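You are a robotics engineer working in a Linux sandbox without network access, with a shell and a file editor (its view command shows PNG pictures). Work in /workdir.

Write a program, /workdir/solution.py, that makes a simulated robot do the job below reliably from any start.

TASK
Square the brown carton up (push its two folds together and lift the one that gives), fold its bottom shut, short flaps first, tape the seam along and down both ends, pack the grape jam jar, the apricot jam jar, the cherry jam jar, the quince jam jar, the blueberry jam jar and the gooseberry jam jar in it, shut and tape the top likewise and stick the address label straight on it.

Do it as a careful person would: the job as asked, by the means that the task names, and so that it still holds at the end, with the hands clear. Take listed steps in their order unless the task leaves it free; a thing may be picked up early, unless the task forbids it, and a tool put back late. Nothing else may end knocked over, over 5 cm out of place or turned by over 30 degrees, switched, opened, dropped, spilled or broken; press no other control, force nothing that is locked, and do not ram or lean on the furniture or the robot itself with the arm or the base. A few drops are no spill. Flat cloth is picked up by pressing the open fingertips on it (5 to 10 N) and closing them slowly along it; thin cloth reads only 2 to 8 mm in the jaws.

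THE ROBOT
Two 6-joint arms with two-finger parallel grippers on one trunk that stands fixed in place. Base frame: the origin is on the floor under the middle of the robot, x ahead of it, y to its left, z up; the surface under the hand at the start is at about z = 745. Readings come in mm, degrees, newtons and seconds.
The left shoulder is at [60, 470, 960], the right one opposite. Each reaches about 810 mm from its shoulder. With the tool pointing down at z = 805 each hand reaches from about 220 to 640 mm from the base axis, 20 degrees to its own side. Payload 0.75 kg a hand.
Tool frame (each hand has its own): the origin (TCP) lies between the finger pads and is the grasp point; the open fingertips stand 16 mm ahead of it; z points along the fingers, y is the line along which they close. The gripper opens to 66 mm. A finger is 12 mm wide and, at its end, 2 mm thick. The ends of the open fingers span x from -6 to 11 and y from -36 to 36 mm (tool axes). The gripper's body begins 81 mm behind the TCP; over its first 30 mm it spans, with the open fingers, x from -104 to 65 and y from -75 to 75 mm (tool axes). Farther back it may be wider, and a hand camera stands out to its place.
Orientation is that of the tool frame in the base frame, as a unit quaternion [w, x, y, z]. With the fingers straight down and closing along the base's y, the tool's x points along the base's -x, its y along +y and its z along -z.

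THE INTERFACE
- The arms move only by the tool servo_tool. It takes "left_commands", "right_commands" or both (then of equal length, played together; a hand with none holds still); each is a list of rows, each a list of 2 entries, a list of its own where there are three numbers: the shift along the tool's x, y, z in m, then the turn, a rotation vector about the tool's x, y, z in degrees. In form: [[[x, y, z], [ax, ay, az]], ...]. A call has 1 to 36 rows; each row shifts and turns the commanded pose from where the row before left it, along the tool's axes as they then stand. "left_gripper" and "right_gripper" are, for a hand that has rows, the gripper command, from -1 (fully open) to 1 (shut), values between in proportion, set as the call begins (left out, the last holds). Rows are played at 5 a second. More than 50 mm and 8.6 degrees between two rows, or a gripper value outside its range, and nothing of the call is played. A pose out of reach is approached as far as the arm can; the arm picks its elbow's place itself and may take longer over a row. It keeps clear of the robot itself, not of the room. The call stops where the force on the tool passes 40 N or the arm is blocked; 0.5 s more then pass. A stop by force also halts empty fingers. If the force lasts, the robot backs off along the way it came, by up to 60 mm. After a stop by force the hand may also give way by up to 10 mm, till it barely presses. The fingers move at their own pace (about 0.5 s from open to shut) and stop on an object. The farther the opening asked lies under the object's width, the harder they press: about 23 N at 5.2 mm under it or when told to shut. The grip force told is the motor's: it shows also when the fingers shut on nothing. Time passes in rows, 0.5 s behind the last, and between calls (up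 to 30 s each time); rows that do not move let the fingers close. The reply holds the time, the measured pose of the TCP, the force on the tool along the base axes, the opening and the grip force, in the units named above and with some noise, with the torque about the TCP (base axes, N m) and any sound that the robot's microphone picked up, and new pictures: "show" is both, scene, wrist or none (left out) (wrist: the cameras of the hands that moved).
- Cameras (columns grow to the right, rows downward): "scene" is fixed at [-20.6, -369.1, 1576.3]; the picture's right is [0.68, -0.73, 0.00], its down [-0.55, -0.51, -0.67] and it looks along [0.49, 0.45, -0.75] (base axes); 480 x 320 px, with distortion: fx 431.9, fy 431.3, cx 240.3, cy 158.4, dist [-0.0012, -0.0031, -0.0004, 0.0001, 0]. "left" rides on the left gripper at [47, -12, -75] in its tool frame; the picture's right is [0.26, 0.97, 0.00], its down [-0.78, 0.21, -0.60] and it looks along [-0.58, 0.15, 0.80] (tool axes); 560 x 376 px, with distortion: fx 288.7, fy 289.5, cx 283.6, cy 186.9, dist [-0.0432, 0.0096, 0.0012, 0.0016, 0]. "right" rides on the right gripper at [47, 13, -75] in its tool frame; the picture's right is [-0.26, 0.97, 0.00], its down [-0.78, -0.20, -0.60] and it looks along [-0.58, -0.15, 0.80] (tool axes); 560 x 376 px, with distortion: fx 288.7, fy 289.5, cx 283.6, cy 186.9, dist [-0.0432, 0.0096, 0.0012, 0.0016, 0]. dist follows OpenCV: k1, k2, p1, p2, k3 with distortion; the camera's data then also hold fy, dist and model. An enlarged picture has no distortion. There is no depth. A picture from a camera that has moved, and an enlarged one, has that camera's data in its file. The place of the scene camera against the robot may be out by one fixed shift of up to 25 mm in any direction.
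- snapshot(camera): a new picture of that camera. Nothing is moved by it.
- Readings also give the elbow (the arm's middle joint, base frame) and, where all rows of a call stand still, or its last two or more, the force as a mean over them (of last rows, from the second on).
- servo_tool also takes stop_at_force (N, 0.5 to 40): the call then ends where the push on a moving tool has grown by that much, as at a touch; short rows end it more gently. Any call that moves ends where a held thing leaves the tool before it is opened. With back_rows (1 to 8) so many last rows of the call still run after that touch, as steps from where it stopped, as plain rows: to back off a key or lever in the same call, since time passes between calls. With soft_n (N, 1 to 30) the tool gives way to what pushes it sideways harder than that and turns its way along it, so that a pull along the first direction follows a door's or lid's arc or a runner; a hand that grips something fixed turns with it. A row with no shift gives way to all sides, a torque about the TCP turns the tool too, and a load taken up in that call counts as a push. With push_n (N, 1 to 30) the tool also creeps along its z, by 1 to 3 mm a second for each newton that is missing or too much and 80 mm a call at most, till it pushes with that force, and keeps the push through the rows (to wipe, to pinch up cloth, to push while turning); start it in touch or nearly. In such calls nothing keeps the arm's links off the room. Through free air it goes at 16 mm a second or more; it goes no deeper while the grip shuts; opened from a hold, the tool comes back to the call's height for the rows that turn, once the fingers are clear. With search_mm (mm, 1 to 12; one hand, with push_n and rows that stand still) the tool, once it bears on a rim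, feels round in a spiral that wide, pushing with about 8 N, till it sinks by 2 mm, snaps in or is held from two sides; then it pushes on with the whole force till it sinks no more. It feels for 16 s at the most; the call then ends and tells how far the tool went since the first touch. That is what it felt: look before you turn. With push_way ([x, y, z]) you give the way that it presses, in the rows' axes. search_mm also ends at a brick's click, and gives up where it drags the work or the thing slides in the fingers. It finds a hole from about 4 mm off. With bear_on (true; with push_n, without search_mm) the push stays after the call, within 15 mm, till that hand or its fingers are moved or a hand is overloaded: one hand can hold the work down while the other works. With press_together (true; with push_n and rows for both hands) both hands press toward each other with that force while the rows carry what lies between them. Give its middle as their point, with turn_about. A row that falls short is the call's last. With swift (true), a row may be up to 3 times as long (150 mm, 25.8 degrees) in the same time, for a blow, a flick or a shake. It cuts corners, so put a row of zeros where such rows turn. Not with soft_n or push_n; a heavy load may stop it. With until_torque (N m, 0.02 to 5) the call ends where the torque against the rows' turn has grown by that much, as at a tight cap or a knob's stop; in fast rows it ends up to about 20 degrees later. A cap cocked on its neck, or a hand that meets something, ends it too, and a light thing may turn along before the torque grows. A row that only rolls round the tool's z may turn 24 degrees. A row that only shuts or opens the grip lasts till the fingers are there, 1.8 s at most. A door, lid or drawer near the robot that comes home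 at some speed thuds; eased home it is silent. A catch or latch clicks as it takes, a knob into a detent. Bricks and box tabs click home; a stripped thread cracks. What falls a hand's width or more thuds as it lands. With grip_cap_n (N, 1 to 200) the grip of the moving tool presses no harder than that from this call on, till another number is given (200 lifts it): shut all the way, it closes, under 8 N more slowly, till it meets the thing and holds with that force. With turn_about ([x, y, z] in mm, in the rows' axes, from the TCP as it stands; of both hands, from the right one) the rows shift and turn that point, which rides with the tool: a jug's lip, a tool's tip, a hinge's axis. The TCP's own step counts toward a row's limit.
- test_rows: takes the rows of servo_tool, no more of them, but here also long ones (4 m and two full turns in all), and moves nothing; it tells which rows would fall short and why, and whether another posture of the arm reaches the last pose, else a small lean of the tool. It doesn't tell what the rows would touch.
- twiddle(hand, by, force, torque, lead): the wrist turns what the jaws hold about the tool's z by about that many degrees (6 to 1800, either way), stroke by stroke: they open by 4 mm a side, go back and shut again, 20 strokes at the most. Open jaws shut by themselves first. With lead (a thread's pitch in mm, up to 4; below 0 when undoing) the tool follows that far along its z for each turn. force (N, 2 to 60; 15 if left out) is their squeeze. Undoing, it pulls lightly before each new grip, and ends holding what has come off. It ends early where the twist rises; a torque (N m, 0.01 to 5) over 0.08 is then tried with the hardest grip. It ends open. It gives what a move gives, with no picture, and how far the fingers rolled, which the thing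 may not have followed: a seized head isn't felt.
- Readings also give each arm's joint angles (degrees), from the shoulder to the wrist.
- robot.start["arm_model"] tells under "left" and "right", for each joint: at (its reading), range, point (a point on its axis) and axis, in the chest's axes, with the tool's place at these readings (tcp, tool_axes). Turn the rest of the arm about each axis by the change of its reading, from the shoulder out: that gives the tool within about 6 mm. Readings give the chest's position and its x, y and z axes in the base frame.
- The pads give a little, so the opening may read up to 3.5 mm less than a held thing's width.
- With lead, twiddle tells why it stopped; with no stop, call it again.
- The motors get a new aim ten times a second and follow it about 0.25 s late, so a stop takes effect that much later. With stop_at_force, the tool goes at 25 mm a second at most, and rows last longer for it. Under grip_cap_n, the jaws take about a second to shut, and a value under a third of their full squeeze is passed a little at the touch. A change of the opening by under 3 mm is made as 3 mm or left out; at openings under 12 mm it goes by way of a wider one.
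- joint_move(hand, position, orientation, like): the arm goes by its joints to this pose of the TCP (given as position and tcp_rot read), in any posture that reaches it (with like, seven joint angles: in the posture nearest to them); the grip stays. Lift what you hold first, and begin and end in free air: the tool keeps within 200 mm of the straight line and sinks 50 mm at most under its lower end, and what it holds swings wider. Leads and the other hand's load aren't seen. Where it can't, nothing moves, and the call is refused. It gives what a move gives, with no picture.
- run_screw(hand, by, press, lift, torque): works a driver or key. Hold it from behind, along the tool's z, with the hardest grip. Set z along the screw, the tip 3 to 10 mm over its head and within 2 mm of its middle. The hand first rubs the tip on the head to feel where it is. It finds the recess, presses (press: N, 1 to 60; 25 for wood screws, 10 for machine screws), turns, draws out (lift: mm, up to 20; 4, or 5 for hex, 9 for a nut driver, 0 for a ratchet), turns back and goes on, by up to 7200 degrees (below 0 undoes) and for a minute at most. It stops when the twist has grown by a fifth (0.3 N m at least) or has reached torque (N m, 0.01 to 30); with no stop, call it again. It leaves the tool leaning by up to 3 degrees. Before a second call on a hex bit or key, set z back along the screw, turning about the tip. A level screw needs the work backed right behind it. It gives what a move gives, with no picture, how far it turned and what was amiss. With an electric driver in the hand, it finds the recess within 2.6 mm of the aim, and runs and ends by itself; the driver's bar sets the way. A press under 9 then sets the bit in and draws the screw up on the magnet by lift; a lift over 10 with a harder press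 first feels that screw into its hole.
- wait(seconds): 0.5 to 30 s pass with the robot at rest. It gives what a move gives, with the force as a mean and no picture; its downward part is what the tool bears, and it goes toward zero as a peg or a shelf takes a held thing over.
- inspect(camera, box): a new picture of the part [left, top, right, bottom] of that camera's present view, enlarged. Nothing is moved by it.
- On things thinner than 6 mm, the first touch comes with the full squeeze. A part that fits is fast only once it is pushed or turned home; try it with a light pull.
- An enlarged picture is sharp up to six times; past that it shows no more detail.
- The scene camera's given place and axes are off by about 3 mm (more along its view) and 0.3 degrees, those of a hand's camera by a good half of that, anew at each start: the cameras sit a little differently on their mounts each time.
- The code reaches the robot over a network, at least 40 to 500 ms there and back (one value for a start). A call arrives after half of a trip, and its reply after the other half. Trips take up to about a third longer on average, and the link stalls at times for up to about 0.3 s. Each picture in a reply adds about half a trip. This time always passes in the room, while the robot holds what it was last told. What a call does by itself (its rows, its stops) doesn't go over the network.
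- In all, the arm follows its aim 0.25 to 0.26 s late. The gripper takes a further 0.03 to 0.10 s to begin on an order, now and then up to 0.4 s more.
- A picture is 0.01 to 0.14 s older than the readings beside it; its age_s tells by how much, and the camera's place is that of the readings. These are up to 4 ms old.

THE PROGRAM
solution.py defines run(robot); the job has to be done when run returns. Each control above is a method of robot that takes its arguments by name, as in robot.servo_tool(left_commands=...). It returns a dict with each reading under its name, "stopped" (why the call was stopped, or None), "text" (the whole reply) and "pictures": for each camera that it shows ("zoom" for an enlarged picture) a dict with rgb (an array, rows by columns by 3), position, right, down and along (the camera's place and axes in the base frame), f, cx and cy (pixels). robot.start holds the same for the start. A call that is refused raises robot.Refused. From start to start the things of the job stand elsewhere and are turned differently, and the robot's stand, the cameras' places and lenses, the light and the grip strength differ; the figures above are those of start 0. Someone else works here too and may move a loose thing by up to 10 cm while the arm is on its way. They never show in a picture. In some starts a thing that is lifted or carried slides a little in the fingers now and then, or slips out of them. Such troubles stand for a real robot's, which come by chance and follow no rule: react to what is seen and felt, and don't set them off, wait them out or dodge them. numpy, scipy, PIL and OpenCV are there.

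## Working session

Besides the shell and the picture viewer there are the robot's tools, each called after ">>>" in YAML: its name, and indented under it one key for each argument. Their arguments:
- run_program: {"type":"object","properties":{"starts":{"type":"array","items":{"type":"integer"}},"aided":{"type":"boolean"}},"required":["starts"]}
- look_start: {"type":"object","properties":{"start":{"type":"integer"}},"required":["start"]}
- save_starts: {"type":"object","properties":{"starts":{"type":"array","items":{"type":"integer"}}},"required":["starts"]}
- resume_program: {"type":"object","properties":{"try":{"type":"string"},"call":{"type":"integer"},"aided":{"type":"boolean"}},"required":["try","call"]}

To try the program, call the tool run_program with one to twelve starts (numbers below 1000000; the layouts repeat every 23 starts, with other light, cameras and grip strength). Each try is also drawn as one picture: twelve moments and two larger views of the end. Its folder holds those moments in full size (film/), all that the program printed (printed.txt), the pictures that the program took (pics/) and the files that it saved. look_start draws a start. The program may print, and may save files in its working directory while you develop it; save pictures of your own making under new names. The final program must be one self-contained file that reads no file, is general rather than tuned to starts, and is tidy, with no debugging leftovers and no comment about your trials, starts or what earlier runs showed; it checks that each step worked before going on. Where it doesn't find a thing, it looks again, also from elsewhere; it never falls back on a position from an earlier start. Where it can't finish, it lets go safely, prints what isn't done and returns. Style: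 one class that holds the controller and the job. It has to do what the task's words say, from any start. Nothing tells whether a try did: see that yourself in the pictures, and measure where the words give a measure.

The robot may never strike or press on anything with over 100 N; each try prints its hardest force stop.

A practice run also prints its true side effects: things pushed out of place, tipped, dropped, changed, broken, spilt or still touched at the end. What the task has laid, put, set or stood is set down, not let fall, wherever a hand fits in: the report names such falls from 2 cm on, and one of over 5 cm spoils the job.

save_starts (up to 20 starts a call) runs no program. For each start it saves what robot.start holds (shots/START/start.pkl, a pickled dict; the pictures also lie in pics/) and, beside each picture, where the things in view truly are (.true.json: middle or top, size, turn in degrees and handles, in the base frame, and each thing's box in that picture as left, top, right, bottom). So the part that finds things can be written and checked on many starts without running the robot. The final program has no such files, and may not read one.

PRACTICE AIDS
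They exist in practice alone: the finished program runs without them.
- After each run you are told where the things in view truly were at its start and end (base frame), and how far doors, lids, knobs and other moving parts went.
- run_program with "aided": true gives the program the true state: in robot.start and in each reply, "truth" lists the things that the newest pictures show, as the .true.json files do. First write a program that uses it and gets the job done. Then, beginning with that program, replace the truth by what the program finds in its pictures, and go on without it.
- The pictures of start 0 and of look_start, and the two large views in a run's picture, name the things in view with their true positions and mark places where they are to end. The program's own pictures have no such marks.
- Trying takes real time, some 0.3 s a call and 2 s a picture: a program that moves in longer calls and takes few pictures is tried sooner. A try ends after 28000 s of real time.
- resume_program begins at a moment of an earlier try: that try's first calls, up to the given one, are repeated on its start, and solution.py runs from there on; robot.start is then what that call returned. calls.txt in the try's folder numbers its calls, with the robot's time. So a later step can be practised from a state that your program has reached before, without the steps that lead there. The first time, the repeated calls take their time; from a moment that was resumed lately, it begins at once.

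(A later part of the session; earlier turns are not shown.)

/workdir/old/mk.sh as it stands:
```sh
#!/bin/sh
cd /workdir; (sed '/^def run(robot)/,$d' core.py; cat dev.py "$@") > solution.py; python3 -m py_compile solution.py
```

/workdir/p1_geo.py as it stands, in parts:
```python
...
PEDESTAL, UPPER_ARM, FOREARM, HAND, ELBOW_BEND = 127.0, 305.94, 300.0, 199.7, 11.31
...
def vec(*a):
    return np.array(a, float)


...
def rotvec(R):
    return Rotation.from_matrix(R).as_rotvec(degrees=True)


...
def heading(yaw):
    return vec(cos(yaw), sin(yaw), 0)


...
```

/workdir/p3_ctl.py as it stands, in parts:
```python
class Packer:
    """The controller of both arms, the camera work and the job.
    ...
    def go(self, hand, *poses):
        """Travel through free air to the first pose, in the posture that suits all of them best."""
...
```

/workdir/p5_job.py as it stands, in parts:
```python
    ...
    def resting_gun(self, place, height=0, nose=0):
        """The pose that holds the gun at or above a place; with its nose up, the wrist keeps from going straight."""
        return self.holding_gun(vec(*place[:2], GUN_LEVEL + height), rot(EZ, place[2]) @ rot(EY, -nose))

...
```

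```bash
cd /workdir && cat p4_vis.py
```

```text
    # ------------------------------------------------------------------ cameras

    def view(self, hand):
        """A new picture of a hand's camera, with the camera put where it truly is."""
        picture = self.call("snapshot", camera=hand)["pictures"][hand]
        axes = Rotation.from_matrix(np.c_[picture["right"], picture["down"], picture["along"]]).as_matrix()
        p, R = self.read_pose(hand)
        view = {key: picture[key] for key in ("rgb", "f", "fy", "cx", "cy", "dist")}
        view.update(hand=hand, q=self.read_joints(hand), in_tool=((picture["position"] - p) @ R, R.T @ axes),
                    tool=self.measured(hand), arm=self.other_arm(hand), tint=self.tint[hand],
                    clear=clear_of_fingers(picture["rgb"]))
        view["C"], view["R"] = camera_pose(view, self.errors[hand])
        return view

    def survey(self):
        """Pictures of the whole table from both hands, in varied postures."""
        stations = [(350, 420, 1070, 0, 15, 0), (420, 560, 1080, 75, 8, 0), (340, 240, 1060, 25, 15, 0),
                    (330, 190, 1050, 95, 0, 0), (250, 310, 960, 110, 30, -40), (430, 140, 920, 0, -20, -30),
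                    (290, 20, 1030, -10, 40, 50), (400, 40, 980, -80, 40, 50), (280, 290, 1040, -30, 40, 30)]
        views = []
        for hand in HANDS:
            self.park(hand)
        for hand, s in SIDE.items():
            for x, y, z, yaw, pitch, roll in stations:
                self.go(hand, (vec(x, -s * y, z), down(s * yaw, pitch, s * roll)))
                views.append(self.view(hand))
            self.park(hand)
        return views

    def calibrate(self, views, pairs, rays, blocks=()):
        """Find the errors of both arms and their cameras that make all views agree.

        The marks that the pairs of rays go to lie on the table or on top of the blocks.
        """
        spread = np.tile([2, 0.4, 0.4, 3, 3, 3, 1.8, 1.8, 1.8, 0.18, 0.18, 0.18, 0.2, 0.2], 2)

        def on_table(x):
            errors = dict(zip(HANDS, x.reshape(2, -1)))
            C, R = (np.array(a)[pairs] for a in zip(*[camera_pose(view, errors[view["hand"]]) for view in views]))
            ways = np.einsum("nkij,nkj->nki", R, rays)
            ways /= -ways[..., 2:]
            return C + ways * (C[..., 2:] - TABLE), ways

        def misfit(x):
            gap, parallax = (a[:, 0, :2] - a[:, 1, :2] for a in on_table(x))
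            return (gap - heights[:, None] * parallax).ravel()

        x, heights = np.concatenate([self.errors[hand] for hand in HANDS]), np.zeros(len(pairs))
        places, ways = on_table(x)
        for height in np.arange(0, 78, 0.5) if blocks else ():
            heights[gaps((places - height * ways).mean(1), blocks) <= 0.25] = height
        for scale in (4, 2, 1.5, 1, 1, 1, 1) if blocks else (30, 15, 8, 5, 4, 3, 3):
            r = misfit(x)
            J = np.array([misfit(x + d) - r for d in np.eye(len(x)) * 1e-3]).T / 1e-3
            weighted = J.T * (0.1 / (scale**2 + (r * r).reshape(-1, 2).sum(1).repeat(2)))
            x = x - np.linalg.solve(weighted @ J + np.diag(spread**-2), weighted @ r + x / spread**2)
        self.note("calibrated", len(pairs), np.median(abs(misfit(x))).round(2), x.reshape(2, -1).round(2).tolist())
        if blocks and np.median(abs(misfit(x))) > 1.2:
            raise RuntimeError("the pictures don't agree")
        for hand, errors in zip(HANDS, x.reshape(2, -1)):
            self.q[hand] = self.q[hand] + (errors - self.errors[hand])[:6]
            self.errors[hand], self.arm[hand] = errors, arm_at(hand, errors[12:])
        for view in views:
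            view["C"], view["R"] = camera_pose(view, self.errors[view["hand"]])

    def look(self, hand, target, yaw, rises=(60, 70, 50), distances=(340, 300, 400)):
        """A view of the target from about this direction, as near to it as suits the arm."""
        options = [(target, yaw + turn, rise, distance) for turn in (0, 20, -20, 40, -40, 70, -70)
                   for distance in distances for rise in rises]
        self.go(hand, self.plan(hand, partial(looking, hand), options, [()], self.around(hand))())
        if self.last[hand + "_gripper_width"] < 60:
            self.grip(hand, 66)
        return self.view(hand)

    def put(self, name, place):
        self.places[name], self.things[name] = place, bulk(name, place)

    def sight(self, name, views, guess, span, turns=(0,), spread=(10, 10, 6), lead=None, least=0.33):
        """Search the views for a thing round the guess, and tell whether it was found."""
        taken = [place for other, place in self.places.items() if other != name and {name, other} <= set(JARS)]
        place, support = locate(views, *LOOKS[name], guess, spread, span, turns, lead=lead, taken=taken)
        self.note_sight(name, place, support)
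        if borne_out(support) > least:
            self.put(name, place)
        return borne_out(support) > least

    def sight_all(self, views):
        """Search the survey for all things, each in its part of the table; lids least like the card come first."""
        self.places, missing = {}, []
        for name in sorted(JARS, key=lambda name: -abs(HUES[name][0] - HUES["apricot"][0])):
            guess = np.mean([*self.places.values()] or [vec(440, 330, LID_LEVEL)], 0)
            if not self.sight(name, views, guess, 290 - 25 * len(self.places), spread=(10, 10, 0)):
                missing.append(name)
        missing += [name for name, x, y, span, turns in (("tape gun", 330, -450, 200, range(-40, 41, 8)),
                                                         ("label", 480, -260, 200, range(-60, 61, 10)))
                    if not self.sight(name, [view for view in views if view["hand"] == "right"], vec(x, y, 0), span, turns)]
        if missing:
            raise RuntimeError("not to be seen: " + ", ".join(missing))
        jars = np.array([self.places[name][:2] for name in JARS])
        guess = vec(*np.median(jars, 0), yaw_of(np.linalg.svd(jars - jars.mean(0))[2][0]))
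        if not self.sight("board", views, guess, 40, range(-30, 31, 10)):
            self.put("board", guess)
        if not self.sight("leaflet", views[::2], vec(630, 0, 0), 120, range(-24, 25, 6), (20, 20, 8)):
            self.put("leaflet", vec(590, 0, 0))
        flat, _ = locate(views[2::3] + views[6::9], "card", plates, carton(400, 0, 0, 90, 2), FLAT_SPREAD, 170,
                         range(-90, 90, 8))
        self.box = max((flat, changed(flat, yaw=wrap(flat[2] + 180))), key=partial(slots_in, views))

    def find_things(self):
        """Survey the table, calibrate the arms on its grain, and find everything on it."""
        views = self.survey()
        marks = common_marks(views)
        self.calibrate(views, *marks)
        for hand in HANDS:
            self.tint[hand][:] = table_tint([view for view in views if view["hand"] == hand])
        self.sight_all(views)
        self.calibrate(views, *marks, self.fixed("tape gun", "leaflet", "unseen")[1:] + plates(self.box))
        self.sight_all(views)
        self.things.pop("unseen", None)
        self.find_carton()

    def find(self, hand, name, yaw, aside=(0, 0, 0), least=0.33, **options):
        """Look at a thing, and from elsewhere too, until it is seen twice at one place."""
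        views = []
        for turn, span, turned in ((0, 110, 32), (50, 110, 32), (-50, 160, 64), (0, 220, 96), (50, 220, 96)):
            before, turns = self.places[name], (0,) if name in JARS else range(-turned, turned + 1, 8)
            views.append(self.look(hand, vec(*before[:2], TABLE + 60) + aside, yaw + turn, **options))
            seen = self.sight(name, views[-2:], before, span, turns, lead=1, least=least)
            if seen and abs(self.places[name] - before).max() < 7:
                return
        raise RuntimeError(f"the {name} isn't to be seen")

    def find_carton(self, *guesses, hands=HANDS):
        """Look at the carton, which should be near one of these states; if it isn't, search for it."""
        guesses = guesses or [self.box]
        self.box = guesses[0]
        for hand in hands:
            self.park(hand)
        views, others = [self.view(hand) for hand in hands], self.fixed("leaflet")[1:]
        found = fit_carton(views, guesses, others)
        if borne_out(found[1]) < 0.55 or abs(found[0] - self.box)[:2].max() > 45:
            self.box = found[0]
            for hand in hands:
                views.append(self.look(hand, carton_pose(self.box)[0], 45 * SIDE[hand], (55, 45), (450, 400)))
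                self.park(hand)
            found = fit_carton(views, [found[0], *guesses], others)
        if borne_out(found[1]) < 0.52:
            found = likeliest([found, fit_carton(views, postures(found[0]), others, 170, range(-180, 180, 10))], 15)
        self.note_box(views, guesses, *found)
        if borne_out(found[1]) < 0.38:
            self.box = guesses[0]
            raise RuntimeError("the carton isn't to be seen")
        self.box = plainest(found[0])
        if self.box[4] < 15:
            ways = [changed(self.box, yaw=wrap(self.box[2] + turn)) for turn in (0, 180)]
            self.box = max(ways, key=lambda way: slots_in(views, way) + 0.1 * cos(way[2] - guesses[0][2]))

    def check_place(self, name, before, place, support, least=0.37, within=7):
        """Have a thing looked for that doesn't seem to be at its place, unless it has just been found there again."""
        doubted = self.doubts.pop(name, before + 99)
        if abs(place - before)[:3].max() < within and (support - least).sum() > -0.5:
            return place
        if abs(doubted - before)[:3].max() < 5:
            return before
        self.doubts[name] = before
        raise RuntimeError(f"the {name} isn't where it was")

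    def confirm(self, *hands, within=7):
        """Just before a touch: the carton's state, if it is still where it was seen."""
        views, flat = [self.view(hand) for hand in hands or HANDS], self.box[4] <= 15
        spread = FLAT_SPREAD if flat else carton_spread(self.box)
        found = locate(views, "card", plates, self.box, spread, 110, (0, -12, 12), self.fixed("leaflet")[1:], 8)
        self.note_box(views, [self.box], *found)
        return self.check_place("carton", self.box, *found, 0.25, 13 if flat else within)

    def confirm_thing(self, hand, name):
        """Likewise for another thing."""
        found = fit([self.view(hand)], *LOOKS[name], self.places[name], (5, 5, 0.5) if name in JARS else (2, 2, 2))
        self.note_sight(name, *found)
        return self.check_place(name, self.places[name], *found)
```

```bash
cd /workdir && cat t56.py; cat dry.py | head -120; cat sm.sh; cat mk.sh
```

```text
from solution import *
import dry,pickle
for k in range(23):
    s=dry.make(k); s.find_things(); place=s.places['tape gun']; pose=s.resting_gun(place); o=f'{k} {place.round()}'
    v,A=s.suits('right',[backed(pose,70),pose],[])
    for P in (backed(pose,70),pose,s.resting_gun(place,30),s.resting_gun(place,70,18)):
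        q=ik(s.arm['right'],P,A[0]); o+=' | %s d%.0f'%(q[[1,2,4]].round(),np.linalg.norm(P[0]-HAND*P[1][:,2]-s.arm['right'][1]))
    if A[0][2]>150: print(o,round(v))
"""kinematic dry run of the dev build on layouts"""
import pickle,os,sys,time,numpy as np
os.environ['OMP_NUM_THREADS']='1'
sys.path.insert(0,'/workdir')
from solution import *
import solution as S
class Fake:
    dry=True
    class Refused(Exception): pass
    def __init__(s,k): s.start=pickle.load(open(f'/workdir/shots/0/start.pkl','rb')); s.r=dict(s.start); s.b=None
    def reply(s,**a):
        b=s.b; st=[f.name for f in traceback.extract_stack()]
        for h in HANDS:
            p,R=fk(AS_READ[h],b.q[h]); x,y,z,w=Rotation.from_matrix(R).as_quat()
            s.r.update({h+'_position':p,h+'_tcp_rot':[w,x,y,z],h+'_joint angles':np.insert(b.q[h],2,0)})
            if h+'_gripper' in a: s.r[h+'_gripper_width']=max(33*(1-a[h+'_gripper']),3 if 'pinch' in st else 48 if 'pack' in st else 20 if 'take_gun' in st else 3)
        return dict(s.r,stopped=None,text='',pictures={},heard='ripsnap')
    def __getattr__(s,k): return s.reply
class Dry(Dev):
    def find_things(s):
        T=s.L; r=s.rng; off=r.normal(0,3,2); N=lambda c: vec(*c[:2])+off
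        for n in JARS: s.put(n,vec(*N(T[n]['centre']),LID_LEVEL))
        g=T['red tape gun']; s.put('tape gun',vec(*N(g['handles'][0]),g['yaw']))
        g=T['address label']; s.put('label',vec(*N(g['centre']),g['yaw']+90))
        g=T['jam jar board']; s.put('board',vec(*N(g['centre']),g['yaw']+90))
        s.put('leaflet',s.leaf); s.things.pop('unseen')
        s.box=true_state(T,carton(400,0,T['brown carton']['yaw'],90,2))[0]; s.box[:2]+=off; s.box[5:]=0; s.note('FLAT',s.box[:5])
        for h in HANDS: s.park(h)
    def find(s,hand,name,yaw,aside=(0,0,0),least=0,**o): s.look(hand,vec(*s.places[name][:2],TABLE+60)+aside,yaw,**o)
    def find_carton(s,*g,hands=HANDS):
        if g:
            by=sys._getframe(1).f_code.co_name; sd={'open_up':(10,8,5),'carry':(6,6,3),'slide':(4,2,1)}.get(by,(2,2,1))
            s.box=g[0].copy(); s.box[:3]+=s.rng.normal(0,1,3)*sd
        for h in hands: s.park(h)
        s.note('  BOX',fmt(s.box))
    def confirm(s,*h,**k): return s.box
    def confirm_thing(s,h,n): return s.places[n]
    def see_gun(s): pass
    def taped(s):
        M,u,v=s.upright()
        for hand in HANDS: end=SIDE[hand]*u; s.look(hand,M+50*EZ+80*end,yaw_of(-end)-30*SIDE[hand],(45,55),(280,240)); s.park(hand)
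        return True
    def labelled(s): s.lab=getattr(s,'lab',0)+1; return s.lab>1
    def aided(s): return False
    def mark(s,n): pass
    def bear(s,*a,**k): return np.zeros(3)
def leaf(k):
    if not os.path.exists(f'/workdir/truth/leaf{k}.pkl'):
        import vt; V,T=vt.surv(k); x,sup=locate(V[::2],'white',leaflet_shape,vec(630,0,0),(20,20,8),120,range(-24,25,6)); pickle.dump(x,open(f'/workdir/truth/leaf{k}.pkl','wb'))
    return pickle.load(open(f'/workdir/truth/leaf{k}.pkl','rb'))
def make(k):
    os.chdir('/workdir'); L=leaf(k%23); os.makedirs(f'/tmp/dry/{k}',exist_ok=True); os.chdir(f'/tmp/dry/{k}')
    f=Fake(k); b=Dry(f); f.b=b; b.L=pickle.load(open(f'/workdir/truth/{k%23}.pkl','rb')); b.rng=np.random.default_rng(k); b.leaf=L; return b
def one(k):
    t=time.time(); b=make(k); sys.stdout=open('/dev/null','w')
    try: b.work(); o='end'
    except Exception as e: o='' if 'until' in repr(e) else f'FAIL {b.stage}: {e!r} '+'/'.join(f'{x.name}:{x.lineno}' for x in traceback.extract_tb(e.__traceback__)[-3:])
    log=open('log.txt').read().split('\n'); out=[]
    for l in log:
        w=l.split()
        if not w: continue
        if w[0]=='TROUBLE': out.append('!'+w[1].split('/')[-2].split(':')[0]+'/'+w[1].split('/')[-1].split(':')[0])
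        elif w[0]=='WAY': out.append('W')
        elif w[0] in('GOAL','STAND','TURN','SHOVE','ROLL','righting','TIP','LABEL','PACK','SWERVE'): out.append('' if w[0] in('PACK','SWERVE') and float(w[-1])>=2 else w[0][:2]+(w[-1] if float(w[-1])<6 else ''))
        elif w[0]=='PLAN' and float(w[3])<0: out.append(w[2][:6]+w[3])
    return f'{k} {" ".join(out)} {o} {time.time()-t:.0f}s'
if __name__=='__main__':
    from multiprocessing import Pool
    with Pool(2) as p:
        for r in p.imap(one,[int(a) for a in sys.argv[1:]] or range(23)): print(r,flush=True)
#!/bin/sh
# sm.sh run-prefix: troubles and notable lines of all its starts
for d in /workdir/runs/$1_*; do echo "# $(basename $d)"; grep -E "${P:-^TROUBLE|^EXC|^END|^MOVED|^NO |CONF|SEE|SHOVE|label \[|  state|PLAN.* -}" $d/log.txt | sed 's/-0 /0 /g; s/\[0 0 0 0|0 0 0 0\]//; s/(the readings.*call/call/; s/; the commanded.*call/ call/; s/stopped in row//' | cut -c1-${C:-170} | head -${N:-14}; done
#!/bin/sh
# mk.sh ["RESUME=(..)"] : dev build
cd /workdir; (cat p1_geo.py p2_img.py p2b_fit.py p3_ctl.py p4_vis.py p5_job.py dev2.py; for a in "$@"; do echo "$a"; done) > solution.py; python3 -m py_compile solution.py
```

```bash
cd /workdir && cat dev2.py | cut -c1-220
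```

```text
from scipy.optimize import least_squares
import resource, pickle, traceback, copy, time, os, sys
np.set_printoptions(precision=1, suppress=True, linewidth=250)
WALLS = ('front', 'right', 'back', 'left')
def short(t): return t['name'].replace('brown carton ', '').replace(' jam jar', '')
def true_tube(T):
    """middle, axes (u, n, w) and skew from truth parts"""
    def res(x):
        K = rot(x[3:6]); u, n, w = K.T; s = u*cos(x[6]) + n*sin(x[6]); A = x[:3] - 100*u - 70*s
        P = [A, A+200*u, A+200*u+140*s, A+140*s, A]; o = []
        for k, name in enumerate(WALLS):
            d = unit(P[k+1]-P[k]); m = np.cross(w, d); c = (P[k]+P[k+1])/2 - 1.75*m
            t = T.get('brown carton' if k == 0 else name+' wall')
            if t: o += list(c - t['centre'])
            if t and k: o += list(30*(w - t['axis'])) + [2*((180-x[6] if k == 2 else x[6]) - t['now'])]
            for e, sg in (('bottom', 1), ('top', -1)):
                t = T.get(f'{name} {e} flap')
                if t:
                    pv = c + sg*HINGE[k % 2]*w
                    o += list(pv - t['pivot']) + list(.5*(pv + 35.5*(sg*w*cos(t['now']) + m*sin(t['now'])) - t['centre'])) + list(30*(-sg*d - t['axis']))
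        return np.array(o)
    if len(res(np.zeros(7))) < 15: return None
    for v in ([90,0,0], [0,0,0], [180,0,0], [-90,0,0], [0,0,120], [0,170,0], [60,60,60]):
        s = least_squares(res, np.r_[350, 0, 800, v, 60], max_nfev=60)
        if np.sqrt(np.mean(s.fun**2)) < 1.5: return s.x[:3], rot(s.x[3:6]), s.x[6]
def true_state(T, guess):
    fit = true_tube(T)
    if fit is None: return None
    M, K, th = fit; G = rot(EZ, guess[2]) @ rot(EX, guess[3]); out = []
    for S, order, flip in (((1,1,1), (0,1,2,3), 0), ((-1,-1,1), (2,3,0,1), 0), ((1,-1,-1), (2,1,0,3), 1), ((-1,1,-1), (0,3,2,1), 1)):
        A = K*S; yaw = yaw_of(A[:, 0]); roll = np.degrees(np.arctan2(A[2, 1], A[2, 2]))
        fl = [T.get(f'{WALLS[k]} {e} flap', {}).get('now', guess[5+4*i+j]) for i, e in enumerate(('top', 'bottom') if flip else ('bottom', 'top')) for j, k in enumerate(order)]
        out.append((np.trace(G.T @ A), vec(*M[:2], guess[2]+wrap(yaw-guess[2]), roll, 180-th if flip else th, *fl), M[2], np.degrees(np.arcsin(A[2, 0]))))
    return max(out, key=lambda o: o[0])[1:]
def fmt(s): return ' '.join(f'{x:.0f}' for x in s[:2]) + ' y%.1f r%.0f k%.1f [' % tuple(s[2:5]) + ' '.join(f'{x:.0f}' for x in s[5:9]) + '|' + ' '.join(f'{x:.0f}' for x in s[9:]) + ']'
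class Dev(Packer):
    SKIP = ('robot', 'last', 'f', 'LOG', 'ST', 'n', 'DATA', 'fresh', 't0', 'last_view', 'troubles', 'stage', 'surveyed', 'way_back')
    def __init__(s, robot):
        s.f = open('log.txt', 'w'); s.LOG = []; s.ST = {}; s.n = 0; s.T = {}; s.fresh = {}; s.DATA = []; s.stage = ''; s.quiet = 0; s.troubles = 0; s.t0 = time.time()
        s.dry = getattr(robot, 'dry', False) is True
        super().__init__(robot); s.absorb(robot.start)
        if 'RESUME' in globals() and not s.dry:
            s.n, S = pickle.load(open('/workdir/runs/'+RESUME[0]+'/st.pkl', 'rb'))[RESUME[1]]; s.__dict__.update(S)
            if 'AT' in globals():
                s.n = AT[0]; s.box = carton(*AT[1])
                for h in HANDS: s.resync(h)
                s.find_carton()
    def absorb(s, r):
        if r.get('truth') is not None and r.get('pictures'):
            s.fresh = {short(t): t for t in r['truth']}
            for n, t in s.fresh.items():
                if n in s.T and (n in JARS or n in ('red tape gun', 'label feeder', 'jam jar board', 'jam parcel leaflet')) and not s.way_back and t['centre'][2] < 790 and s.T[n]['centre'][2] < 790 and np.linalg.norm(vec
            s.T.update(s.fresh)
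    def mark(s, name):
        s.ST[name] = (s.n, copy.deepcopy({k: v for k, v in s.__dict__.items() if k not in s.SKIP and not callable(v)}))
        pickle.dump(s.ST, open('st.pkl', 'wb')); s.note('MARK', name, 'call', s.n, 't%.0f' % s.last['t'], 'cpu%.0f' % time.process_time(), 'mb%d' % (resource.getrusage(0).ru_maxrss/1024))
    def note(s, *a):
        if str(a[0]) != 'choose' or not s.quiet: print(*a, file=s.f, flush=True)
    def opening(s, *a):
        s.quiet += 1; r = super().opening(*a); s.quiet -= 1; return r
    def choose(s, *a, **k):
        s.quiet += 1; r = super().choose(*a, **k); s.quiet -= 1; return r
    def plan(s, hand, *a, **k):
        maker, value = s.choose(hand, *a, **k)
        if value < 8: s.note('  PLAN', hand, sys._getframe(1).f_code.co_name, round(value), [x for x in maker.args if np.ndim(x) == 0])
        if value < -8: raise RuntimeError(f"the {hand} hand has no room")
        return maker
    def call(s, tool, **a):
        r = super().call(tool, **a); s.n += 1; s.absorb(r)
        if tool in ('servo_tool', 'joint_move') and not s.dry:
            hands = [h for h in HANDS if h+'_commands' in a or a.get('hand') == h]
            o = f"{s.n} {sys._getframe(1).f_code.co_name[0]}{s.where()}"
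            for h in hands: o += f" |{h[0]} {s.measured(h)[0].round()} e{s.lag(h).round(1)} F{np.array(r[h+'_ft_force']).round()} w{r[h+'_gripper_width']:.0f}"
            if r.get('stopped'): o += ' STOP ' + r['stopped'][:130]
            if 'out of reach' in r['text']: o += ' TEXT ' + r['text'][r['text'].find('out of reach')-20:][:260].replace('\n', ' ')
            if r.get('heard'): o += ' HEARD ' + str(r['heard'])
            s.note('.' + ' '.join(o.replace('. ', ' ').replace('.]', ']').replace('-0 ', '0 ').replace('-0]', '0]').split()).replace('[ ', '['))
        return r
    def where(s):
        f = sys._getframe(2)
        while f.f_code.co_name in ('play', 'move', 'swing', 'go', 'shift', 'grip', 'move_both', 'go_both', 'call', 'roll'): f = f.f_back
        return f' {f.f_code.co_name}:{f.f_lineno}'
    def view(s, hand):
        if s.dry: return {'hand': hand}
        v = super().view(hand); v['truth'] = s.fresh; v['n'] = s.n; v['arms'] = {h: (s.arm[h], s.read_joints(h)+s.errors[h][:6], s.last[h+'_gripper_width']) for h in HANDS}
        s.last_view = v; return v
    def scene(s):
        s.call('snapshot', camera='scene'); return s.fresh
    def keep(s, kind, views, **k):
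        s.DATA.append(dict(kind=kind, stage=s.stage, n=s.n, views=[{**{k: x for k, x in v.items() if k not in ('colour', 'likeness')}, 'rgb': cv2.imencode('.png', v['rgb'])[1], 'clear': None} for v in views], things=copy
    def truth_of(s, views):
        T = {}
        for v in views: T.update(v['truth'])
        return T
    def aided(s): return s.robot.start.get('truth') is not None or bool(s.T)
    def note_box(s, views, guesses, x, support):
        true = None; by = sys._getframe(1).f_code.co_name
        if s.aided(): true = true_state({**s.scene(), **s.truth_of(views)}, x); true = true and true[0]
        s.keep('carton', views, guesses=list(guesses), true=true, by=by, found=x)
        e = '' if true is None else ' err ' + ' '.join('%.0f' % v for v in (x-true)[:9])
        bad = true is not None and (abs(x-true)[:5].max() > 6 or abs(x-true)[5:9].max() > 12) or borne_out(support) < 0.55
        s.note('  BOX' if by == 'find_carton' else '  CONF' if bad else '.conf', fmt(x), '%.2f/%d' % (borne_out(support), len(support)) + (e if bad or by == 'find_carton' else ''))
    def note_views(s, kind, views): s.keep(kind, views, box=s.box)
    def note_sight(s, name, x, support):
        t = s.T.get({'tape gun': 'red tape gun', 'label': 'address label'}.get(name, name)); e = ''
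        if t and name not in ('board', 'leaflet'):
            true = vec(*t['handles'][0][:2], t['yaw']) if name == 'tape gun' else vec(*t['centre'][:2], t['yaw']+90 if name == 'label' else t['centre'][2]+28.5)
            e = 'err ' + ' '.join('%.0f' % v for v in x-true)
        by = sys._getframe(2).f_code.co_name; quiet = by in ('sight_all', '<listcomp>') or (borne_out(support) > .5 and (not e or abs(x-true).max() < 7))
        if by not in ('sight_all', '<listcomp>'): s.keep('sight', [s.last_view], name=name, found=x, true=t, by=by)
        s.note('.see' if quiet else '  SEE', by, name, ' '.join('%.0f' % v for v in x), '%.2f/%d' % (borne_out(support), len(support)), e)
    def note_seat(s, seat, support):
        s.keep('seat', [s.last_view], found=seat); g = s.aided() and s.scene().get('red tape gun'); e = ''
        if g:
            p, R = s.measured('right'); H = (vec(*g['handles'][0])-p) @ R; d = down(0, -34) @ ((vec(*g['centre'])-p) @ R - H)
            pitch = 34 + np.degrees(np.arctan2(-d[2], d[0])); e = 'true %s %.1f' % ((-down(0, -pitch) @ H).round(), pitch)
        s.note('  seat', seat, '%.2f' % borne_out(support), e)
    def note_trouble(s, e):
        s.note('TROUBLE', '/'.join(f'{x.name}:{x.lineno}' for x in traceback.extract_tb(e.__traceback__)[1:][-4:]), str(e)[:150], 'call', s.n); s.note_state()
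        s.troubles += 1
        if s.troubles >= globals().get('MAXTROUBLE', 8): raise KeyError('enough')
    def note_state(s):
        if not s.aided() or s.box is None: return
        t = true_state(s.scene(), s.box); s.note('.state' if sys._getframe(1).f_code.co_name != 'note_trouble' else '  state', 'none' if t is None else fmt(t[0]) + ' z%.0f p%.0f' % (t[1]-TABLE, t[2]))
    def survey(s):
        views = super().survey(); s.surveyed = views; return views
    def find_things(s):
        try: super().find_things()
        finally: s.keep('survey', s.__dict__.pop('surveyed', []), errors=copy.deepcopy(s.errors), true=dict(s.T))
    def note_roller(s, top, u):
        g = s.aided() and s.scene().get('red tape gun')
        if not g: return
        grasp = seat_of(s.seat)
        H, C = vec(*g['handles'][0]), vec(*g['centre']); p, R = s.measured('right'); Z = R @ grasp[1].T @ EZ; d = unit(C-H); Z = unit(Z-d*(d@Z))
        X = rot(Z, -10.4) @ d; P = C + 141.5*X - 51*np.cross(Z, X); A = np.c_[u, np.cross(EZ, u), EZ]; P0 = p + R @ grasp[1].T @ (ROLLER - grasp[0])
        t = true_state(s.fresh, s.box); T = top if t is None else vec(*t[0][:2], t[1]+50.25)
        s.note('.   roller', ((P-T) @ A).round(), 'vs model', ((P-P0) @ A).round(), 'box', ((T-top) @ A).round())
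    def note_jars(s):
        if not s.aided(): return
        s.view('left'); M, u, w = s.upright()
        s.note('.jars', *[f"{n[:3]}{((vec(*t['centre'])-vec(*M[:2], TABLE)) @ np.c_[u, w, EZ]).round().astype(int).tolist()}t{t['tilt']}" for n, t in s.fresh.items() if n in JARS and np.linalg.norm(t['centre']-M) < 110])
    def note_label(s, place, support):
        M, u, w = s.upright(); s.keep('label', [s.last_view], box=s.box, found=place)
        o = ('  label', ((vec(*place[:2], 0)-M) @ np.c_[u, w]).round(), round(place[2]-s.box[2]), '%.2f' % borne_out(support))
        if s.aided():
            s.scene(); L = s.T['address label']
            o += ('true', ((vec(*L['centre'])-M) @ np.c_[u, w, EZ]).round(), 'yaw', round(wrap(L['yaw']+90-s.box[2])), 'tilt', L['tilt'], L['foot_top_z'])
        s.note(*o)
    def steps(s):
        steps = list(enumerate(super().steps()))
        if 'RESUME' in globals():
            first = RESUME[1]
            if isinstance(first, str): first = 2 if first == 'shut1' else 10; steps[first] = (first, ('tape', lambda e=first == 2, once=[1]: (once and once.pop() and s.tape_end(e), s.close_end(e))))
            steps = steps[first:]
        def wrapped(k, name, step):
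            if s.stage != name: s.stage = name; s.note('==', k, name); s.mark(k)
            if k >= globals().get('UNTIL', 99): raise KeyError('until')
            step()
        return [(name, partial(wrapped, k, name, step)) for k, (name, step) in steps]
def run(robot):
    b = Dev(robot)
    try: b.work(); b.note('END t%.0f calls %d real %.0f cpu %.0f' % (b.last['t'], b.n, time.time()-b.t0, time.process_time()))
    except Exception as e: b.note('EXC', '/'.join(f'{x.name}:{x.lineno}' for x in traceback.extract_tb(e.__traceback__)[2:]), repr(e)); print('EXC', b.stage, repr(e))
    pickle.dump(b.DATA, open('data.pkl', 'wb'))
    return b
```

```bash
cd /workdir && ./mk.sh "MAXTROUBLE=14" && python3 t56.py; grep -n -B6 -A6 "TROUBLE" runs/126_start189/log.txt | cut -c1-330 | head -50; grep -n "refus" runs/126_start189/calls.txt | head -5 | cut -c1-500
```

```text
0 [ 286. -465.  -11.] | [-10. 166. -15.] d131 | [ 16. 159. -30.] d167 | [  6. 160. -20.] d165 | [ -4. 168. -38.] d122 10
1 [ 317. -453.    6.] | [ -5. 161. -10.] d158 | [ 17. 154. -25.] d196 | [  8. 154. -16.] d194 | [ -1. 163. -34.] d149 0
2 [ 307. -485.   -8.] | [ -7. 163. -11.] d148 | [ 17. 156. -26.] d186 | [  7. 156. -18.] d184 | [ -2. 165. -35.] d139 2
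3 [ 320. -548.    3.] | [ -2. 157. -17.] d181 | [ 18. 150. -24.] d214 | [ 10. 150. -18.] d213 | [  2. 158. -36.] d173 15
4 [ 266. -426.   -7.] | [-11. 168. -20.] d122 | [ 16. 162. -32.] d155 | [  4. 162. -23.] d152 | [ -5. 170. -41.] d114 8
5 [ 251. -512.   -1.] | [-16. 172. -15.] d101 | [ 16. 165. -35.] d136 | [  3. 166. -23.] d133 | [ -8. 174. -39.] d92 0
6 [ 310. -334.    0.] | [  1. 152. -22.] d203 | [ 19. 146. -24.] d233 | [ 12. 146. -20.] d231 | [  5. 153. -39.] d196 24
7 [ 325. -427.    4.] | [ -4. 159. -10.] d169 | [ 18. 151. -23.] d207 | [  9. 152. -15.] d205 | [  1. 161. -34.] d160 0
8 [ 281. -417.  -20.] | [ -6. 162. -28.] d155 | [ 17. 157. -30.] d180 | [  7. 157. -25.] d177 | [ -1. 163. -44.] d149 21
9 [ 267. -476.   16.] | [-12. 169. -19.] d117 | [ 16. 163. -33.] d150 | [  4. 163. -23.] d147 | [ -6. 171. -40.] d109 6
10 [ 253. -396.   -5.] | [-11. 167. -24.] d126 | [ 16. 162. -32.] d154 | [  4. 162. -24.] d152 | [ -4. 169. -43.] d119 9
11 [ 306. -456.    7.] | [ -7. 163. -11.] d147 | [ 17. 156. -27.] d185 | [  7. 156. -18.] d183 | [ -2. 165. -35.] d138 1
12 [ 309. -481.   11.] | [ -6. 162. -15.] d154 | [ 17. 155. -26.] d190 | [  8. 155. -18.] d188 | [ -1. 163. -36.] d146 9
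13 [ 307. -561.   -6.] | [ -4. 159. -14.] d169 | [ 18. 152. -24.] d205 | [  9. 152. -17.] d203 | [  1. 161. -35.] d161 9
14 [ 300. -548.  -17.] | [ -6. 162. -10.] d153 | [ 17. 155. -26.] d191 | [  8. 155. -17.] d189 | [ -1. 164. -35.] d144 0
15 [ 264. -548.   -3.] | [-10. 167. -19.] d128 | [ 16. 161. -31.] d161 | [  5. 161. -22.] d159 | [ -4. 169. -40.] d120 10
16 [ 308. -428.  -11.] | [ -5. 160. -19.] d163 | [ 17. 154. -26.] d195 | [  8. 154. -20.] d193 | [  0. 162. -38.] d155 17
18 [ 256. -455.    7.] | [-17. 173. -10.] d99 | [ 16. 165. -35.] d135 | [  3. 166. -23.] d133 | [ -9. 175. -38.] d88 -1
19 [ 336. -399.    0.] | [ -1. 155. -14.] d190 | [ 19. 148. -22.] d225 | [ 11. 148. -15.] d224 | [  3. 156. -34.] d181 7
20 [ 336. -487.    5.] | [ -2. 157. -11.] d178 | [ 18. 150. -22.] d215 | [ 10. 150. -15.] d214 | [  2. 159. -33.] d170 2
21 [ 314. -476.  -10.] | [ -6. 161. -12.] d156 | [ 17. 154. -25.] d193 | [  8. 154. -17.] d191 | [ -1. 163. -35.] d148 4
22 [ 312. -514.  -17.] | [ -5. 161. -11.] d157 | [ 17. 154. -25.] d194 | [  8. 154. -17.] d193 | [ -1. 163. -35.] d148 3
259-.260 s look:1269 |r [278 -511 1003] e[2.3 0.7 3.9] F[2 0 4] w66
260-.see find tape gun 254 -510 -0 0.88/50 
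261-.262 s take_gun:1886 |r [289 -605 887] e[2.6 0.8 1.2] F[7 -1 0] w66
262-.263 s take_gun:1886 |r [289 -587 851] e[3 -1 1.4] F[6 -3 1] w66
263-.264 s take_gun:1886 |r [282 -556 836] e[3.4 -1.7 1.3] F[6 -3 0] w66
264-.265 s take_gun:1886 |r [274 -535 830] e[2.4 -1.2 1 ] F[5 -2 -2] w66
265:TROUBLE take_gun:1886/go:1186 the right arm finds no free way call 265
266-.266 p let_go:2292 |r [275 -534 831] e[3 -0.2 1.2] F[4 0 0] w66
267-.267 p draw_off:2282 |r [272 -533 835] e[29.3 -4.7 -62.8] F[4 -2 0] w66 TEXT 1264.2] right hand out of reach, approached as far as the arm can: row 1 (row 1: the arm can't take that pose from this posture; short by 6.0 mm and 0.0 degrees) right joints allow a turn about the tool's z of: [70.0, -40.0] chest position: [-0.4, -
268:TROUBLE draw_off:2282/move:1017/play:1013/check:982 the right hand fell short call 267
269-.268 p let_go:2292 |r [272 -534 835] e[-0.6 -0.7 0.3] F[3 0 -1] w66
270-.269 p draw_off:2282 |r [271 -534 840] e[27.8 -5.4 -63.5] F[2 -1 -1] w66 TEXT 1263.0] right hand out of reach, approached as far as the arm can: row 1 (row 1: the arm can't take that pose from this posture; short by 8.0 mm and 0.0 degrees) right joints allow a turn about the tool's z of: [70.0, -50.0] chest position: [-0.4, 
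271:TROUBLE draw_off:2282/move:1017/play:1013/check:982 the right hand fell short call 269
272-.270 p let_go:2292 |r [272 -535 842] e[1.8 -1.6 2.1] F[-1 0 0] w66
273-.271 p draw_off:2282 |r [243 -530 911] e[2.2 -1.7 3.3] F[2 0 -2] w66
274-.272 s look:1269 |r [275 -510 998] e[-2.2 1 -0.7] F[-7 4 -4] w66
275-.see find tape gun 255 -510 -1 0.88/50 
276-.274 s take_gun:1886 |r [290 -605 886] e[2.7 0.2 1 ] F[7 -2 0] w66
277-.275 s take_gun:1886 |r [289 -585 851] e[2.4 -0.3 0.9] F[7 -4 -1] w66
278-.276 s take_gun:1886 |r [281 -554 836] e[2.6 -0.9 0.7] F[6 -2 0] w66
279-.277 s take_gun:1886 |r [275 -534 830] e[2.8 -1.1 0.9] F[5 -2 -1] w66
280:TROUBLE take_gun:1886/go:1186 the right arm finds no free way call 277
281-.278 p let_go:2292 |r [275 -534 830] e[2.7 -1.1 1 ] F[4 -2 1] w66
282-.279 p draw_off:2282 |r [272 -533 835] e[29.1 -5.1 -62.9] F[5 -2 0] w66 TEXT 1264.0] right hand out of reach, approached as far as the arm can: row 1 (row 1: the arm can't take that pose from this posture; short by 6.0 mm and 0.0 degrees) right joints allow a turn about the tool's z of: [70.0, -40.0] chest position: [-0.3, -
283:TROUBLE draw_off:2282/move:1017/play:1013/check:982 the right hand fell short call 279
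284-.280 p let_go:2292 |r [272 -533 836] e[0.3 -0.2 1.5] F[3 -2 -1] w66
285-.281 p draw_off:2282 |r [272 -533 840] e[29.7 -5.4 -62.6] F[4 -2 -1] w66 TEXT 1262.9] right hand out of reach, approached as far as the arm can: row 1 (row 1: the arm can't take that pose from this posture; short by 8.0 mm and 0.0 degrees) right joints allow a turn about the tool's z of: [70.0, -50.0] chest position: [-0.3, 
286:TROUBLE draw_off:2282/move:1017/play:1013/check:982 the right hand fell short call 281
287-.282 p let_go:2292 |r [272 -533 841] e[-0.7 0.1 0.7] F[-1 0 -1] w66
288-.283 p draw_off:2282 |r [243 -529 911] e[0.5 -1.5 2.6] F[0 0 -1] w66
289-.284 s look:1269 |r [276 -510 995] e[-1.7 1 -3 ] F[-1 2 -5] w66
290-.see find tape gun 254 -510 -1 0.87/50 
291-.286 s take_gun:1886 |r [291 -605 886] e[2.9 0.3 0.5] F[8 -2 -1] w66
292-.287 s take_gun:1886 |r [288 -585 851] e[2 -0.3 0.7] F[6 -3 -1] w66
293-.288 s take_gun:1886 |r [281 -555 836] e[2.7 -1.6 1.2] F[5 -2 -1] w66
294-.289 s take_gun:1886 |r [275 -535 830] e[2.5 -2 1.1] F[5 -3 -1] w66
295:TROUBLE take_gun:1886/go:1186 the right arm finds no free way call 289
296:TROUBLE wrapped:2495/close_end:2041/tape_end:2046/persist:2310 it failed too often call 289
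297-.290 p let_go:2292 |l [320 6 937] e[1.5 -0.3 6 ] F[0 1 3] w66
298-.291 p draw_off:2282 |l [285 32 989] e[-0.9 0.3 0.4] F[0 -2 0] w66
299-.292 p let_go:2292 |r [274 -534 830] e[1.5 -0.2 0.7] F[3 0 -1] w66
300-.293 p draw_off:2282 |r [272 -533 835] e[29.3 -4.7 -62.8] F[6 -3 0] w66 TEXT 1263.8] right hand out of reach, approached as far as the arm can: row 1 (row 1: the arm can't take that pose from this posture; short by 6.0 mm and 0.0 degrees) right joints allow a turn about the tool's z of: [70.0, -40.0] chest position: [-0.2, -
301:TROUBLE draw_off:2282/move:1017/play:1013/check:982 the right hand fell short call 293
302-.294 p let_go:2292 |l [285 32 989] e[-0.9 0.3 0.6] F[-1 0 -1] w66
303-.295 p draw_off:2282 |l [251 57 1044] e[-1.6 -0.2 -1.7] F[0 -4 -1] w66
304-.296 p let_go:2292 |r [271 -533 835] e[-1.1 -0.3 0.1] F[0 -2 -1] w66
305-.297 p draw_off:2282 |r [270 -533 839] e[27.2 -6 -63.8] F[2 0 -1] w66 TEXT 1263.0] right hand out of reach, approached as far as the arm can: row 1 (row 1: the arm can't take that pose from this posture; short by 8.0 mm and 0.0 degrees) right joints allow a turn about the tool's z of: [70.0, -50.0] chest position: [-0.2, -0.
306:TROUBLE draw_off:2282/move:1017/play:1013/check:982 the right hand fell short call 297
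307-.298 p let_go:2292 |l [251 57 1044] e[-1.6 -0.4 -1.3] F[0 -2 0] w66
308-.299 p draw_off:2282 |l [221 83 1104] e[1.6 -0.2 0.6] F[2 -3 2] w66
```

```bash
cd /workdir && cat > pr_a.py <<'EOF'

def run(robot):
    s=Packer(robot); s.note=lambda *a:None
    s.things={}
    R0=s.resting_gun(vec(300,-470,0))[1]
    s.go('right',(vec(60+170,-470,1000)+HAND*R0[:,2],R0))
    f=open('log.txt','w')
    for nose in (0,18):
      for yaw in (0,20):
        R=s.resting_gun(vec(300,-470,yaw),0,nose)[1]
        for az in (0,-25,-50):
            for z in (860,880,900,920,940,960,980,1000,1020):
                p0,Rc=s.command['right']; rows=[]
                for r in (170,20):
                    p=vec(60,-470,z)+r*heading(az)+HAND*R[:,2]
                    rows.append([((p-p0)@Rc/1000).tolist(),rotvec(Rc.T@R).tolist()]); p0,Rc=p,R
                t=robot.test_rows(right_commands=rows)['text']
                print(nose,yaw,az,z,t[:400].replace('\n',' '),file=f,flush=True)
EOF
cat p1_geo.py p2_img.py p2b_fit.py p3_ctl.py p4_vis.py p5_job.py pr_a.py > solution.py; python3 -m py_compile solution.py
```

```text
(no output)
```

>>> run_program:
  starts: [5]
  aided: true

```text
start 5: the program ran to its end; ended at 21 s after 109 calls; force stops 0; side effects: none; picture: runs/127_start5/film.png
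truly, at the start (base frame, mm): grape jam jar middle [246.0, 241.0, 783.0], turned -63.0 degrees; brown carton inside top [295.0, -126.0, 818.0], turned -3.0 degrees; apricot jam jar middle [274.0, 156.0, 783.0], turned -85.0 degrees; cherry jam jar middle [329.0, 269.0, 783.0], turned -51.0 degrees; quince jam jar middle [358.0, 184.0, 783.0], turned -76.0 degrees; blueberry jam jar middle [412.0, 297.0, 783.0], turned -71.0 degrees; gooseberry jam jar middle [441.0, 212.0, 783.0], turned -59.0 degrees; address label middle [411.0, -288.0, 820.0], turned -122.0 degrees; brown carton left wall middle [268.0, -82.0, 753.0], turned to 2.0 degrees (shut 90.0, open 0.0); brown carton left top flap middle [272.0, -2.0, 753.0], turned to 0.0 degrees (shut 90.0, open 0.0); brown carton front top flap middle [303.0, 0.0, 747.0], turned to 0.0 degrees (shut 90.0, open 0.0); brown carton left bottom flap middle [263.0, -162.0, 753.0], turned to 0.0 degrees (shut 90.0, open 0.0); brown carton front bottom flap middle [293.0, -167.0, 747.0], turned to 0.0 degrees (shut 90.0, open 0.0); brown carton back wall middle [437.0, -92.0, 756.0], turned to 178.0 degrees (shut 90.0, open 0.0); brown carton back top flap middle [442.0, -8.0, 756.0], turned to 0.0 degrees (shut 90.0, open 0.0); jam jar board middle [343.0, 227.0, 750.0], turned -71.0 degrees
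truly, at the end (base frame, mm): grape jam jar middle [246.0, 241.0, 783.0], turned -63.0 degrees; brown carton inside top [295.0, -126.0, 818.0], turned -3.0 degrees; apricot jam jar middle [274.0, 156.0, 783.0], turned -85.0 degrees; cherry jam jar middle [329.0, 269.0, 783.0], turned -51.0 degrees; quince jam jar middle [358.0, 184.0, 783.0], turned -76.0 degrees; blueberry jam jar middle [412.0, 297.0, 783.0], turned -71.0 degrees; gooseberry jam jar middle [441.0, 212.0, 783.0], turned -59.0 degrees; address label middle [411.0, -288.0, 820.0], turned -122.0 degrees; red tape gun middle [347.0, -492.0, 774.0], turned -1.0 degrees; label feeder middle [433.0, -301.0, 782.0], turned -122.0 degrees; jam jar board middle [343.0, 227.0, 750.0], turned -71.0 degrees; brown carton back bottom flap middle [432.0, -175.0, 756.0], turned to 0.0 degrees (shut 90.0, open 0.0); brown carton front bottom flap middle [293.0, -167.0, 747.0], turned to 0.0 degrees (shut 90.0, open 0.0); brown carton left bottom flap middle [263.0, -162.0, 753.0], turned to 0.0 degrees (shut 90.0, open 0.0); brown carton back top flap middle [442.0, -8.0, 756.0], turned to 0.0 degrees (shut 90.0, open 0.0); brown carton front top flap middle [303.0, 0.0, 747.0], turned to 0.0 degrees (shut 90.0, open 0.0)
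truly, parts that move: brown carton left wall turns from 90 (shut) to 0 (open) degrees: 2 at the start, 2 to 2 on the way, 2 at the end; brown carton left top flap turns from 90 (shut) to 0 (open) degrees: 0 at the start, 0 to 0 on the way, 0 at the end; brown carton front top flap turns from 90 (shut) to 0 (open) degrees: 0 at the start, 0 to 0 on the way, 0 at the end; brown carton left bottom flap turns from 90 (shut) to 0 (open) degrees: 0 at the start, 0 to 0 on the way, 0 at the end; brown carton front bottom flap turns from 90 (shut) to 0 (open) degrees: 0 at the start, 0 to 0 on the way, 0 at the end; brown carton back wall turns from 90 (shut) to 0 (open) degrees: 178 at the start, 178 to 178 on the way, 178 at the end; brown carton back top flap turns from 90 (shut) to 0 (open) degrees: 0 at the start, 0 to 0 on the way, 0 at the end; brown carton back bottom flap turns from 90 (shut) to 0 (open) degrees: 0 at the start, 0 to 0 on the way, 0 at the end
```

```bash
cd /workdir && ./mk.sh "MAXTROUBLE=14"; head -3 runs/127_start5/log.txt; python3 - <<'EOF'
import re
rows={}
for l in open('/workdir/runs/127_start5/log.txt'):
    w=l.split(); m=re.findall(r'row (\d): ([^;]*); short by ([\d.]+)',l)
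    rows.setdefault(tuple(w[:3]),[]).append(' '.join(f'{a}:{b[:9]}:{20+float(c):.0f}' for a,b,c in m) or '-')
for k,v in rows.items(): print(k,v)
EOF
```

```text
0 0 0 860 right hand would fall short: row 2 (row 2: the arm would meet the robot's body; short by 112.0 mm and 0.0 degrees; no clear posture reaches the last pose from here)
0 0 0 880 right hand would fall short: row 2 (row 2: the arm would meet the robot's body; short by 110.0 mm and 0.0 degrees; no clear posture reaches the last pose from here)
0 0 0 900 right hand would fall short: row 2 (row 2: the arm would meet the robot's body; short by 103.0 mm and 0.0 degrees; no clear posture reaches the last pose from here)
('0', '0', '0') ['2:the arm w:132', '2:the arm w:130', '2:the arm w:123', '2:the arm w:108', '2:the arm w:107', '2:the arm w:106', '2:the arm w:96', '2:the arm w:96', '2:the arm w:90']
('0', '0', '-25') ['2:the arm w:143', '2:the arm w:140', '2:the arm w:133', '2:the arm w:120', '2:the arm w:119', '2:the arm w:119', '2:the arm w:109', '2:the arm w:111', '2:the arm w:106']
('0', '0', '-50') ['2:the arm w:170', '2:the arm w:168', '2:the arm w:166', '2:the arm w:169', '2:the arm w:169', '2:the arm w:169', '2:the arm w:125', '2:the arm w:123', '2:the arm w:119']
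('0', '20', '0') ['2:the arm w:134', '2:the arm w:132', '2:the arm w:123', '2:the arm w:113', '2:the arm w:113', '2:the arm w:113', '2:the arm w:103', '2:the arm w:103', '2:the arm w:97']
('0', '20', '-25') ['2:the arm w:147', '2:the arm w:144', '2:the arm w:136', '2:the arm w:125', '2:the arm w:125', '2:the arm w:125', '2:the arm w:117', '1:the arm c:61', '1:the arm c:63']
('0', '20', '-50') ['1:the arm w:26', '2:the arm w:170', '1:the arm w:26', '1:the arm w:25', '1:the arm w:24', '1:the arm w:24', '2:the arm w:142', '2:the arm w:136', '2:the arm w:128']
('18', '0', '0') ['2:the arm w:131', '2:the arm w:129', '2:the arm w:123', '2:the arm w:108', '2:the arm w:86', '2:the arm w:73', '2:joint 3 a:66', '2:joint 3 a:57', '2:the arm w:52']
('18', '0', '-25') ['2:the arm w:143', '2:the arm w:141', '2:the arm w:132', '2:the arm w:119', '2:the arm w:93', '2:the arm w:86', '2:the arm w:90', '2:the arm w:88', '2:the arm w:78']
('18', '0', '-50') ['2:the arm w:157', '2:the arm w:146', '2:the arm w:136', '2:the arm w:124', '2:the arm w:104', '2:the arm w:101', '2:the arm w:99', '2:the arm w:92', '2:the arm w:80']
('18', '20', '0') ['2:the arm w:135', '2:the arm w:133', '2:the arm w:125', '2:the arm w:109', '2:the arm w:90', '2:the arm w:80', '2:the arm w:82', '2:the arm w:82', '2:the arm w:79']
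('18', '20', '-25') ['2:the arm w:148', '2:the arm w:146', '2:the arm w:139', '2:the arm w:125', '2:the arm w:94', '2:the arm w:95', '2:the arm w:99', '2:the arm w:90', '2:the arm w:77']
('18', '20', '-50') ['2:the arm w:161', '2:the arm w:147', '2:the arm w:140', '2:the arm w:128', '2:the arm w:119', '2:the arm w:113', '2:the arm w:107', '2:the arm w:102', '2:the arm w:86']
```

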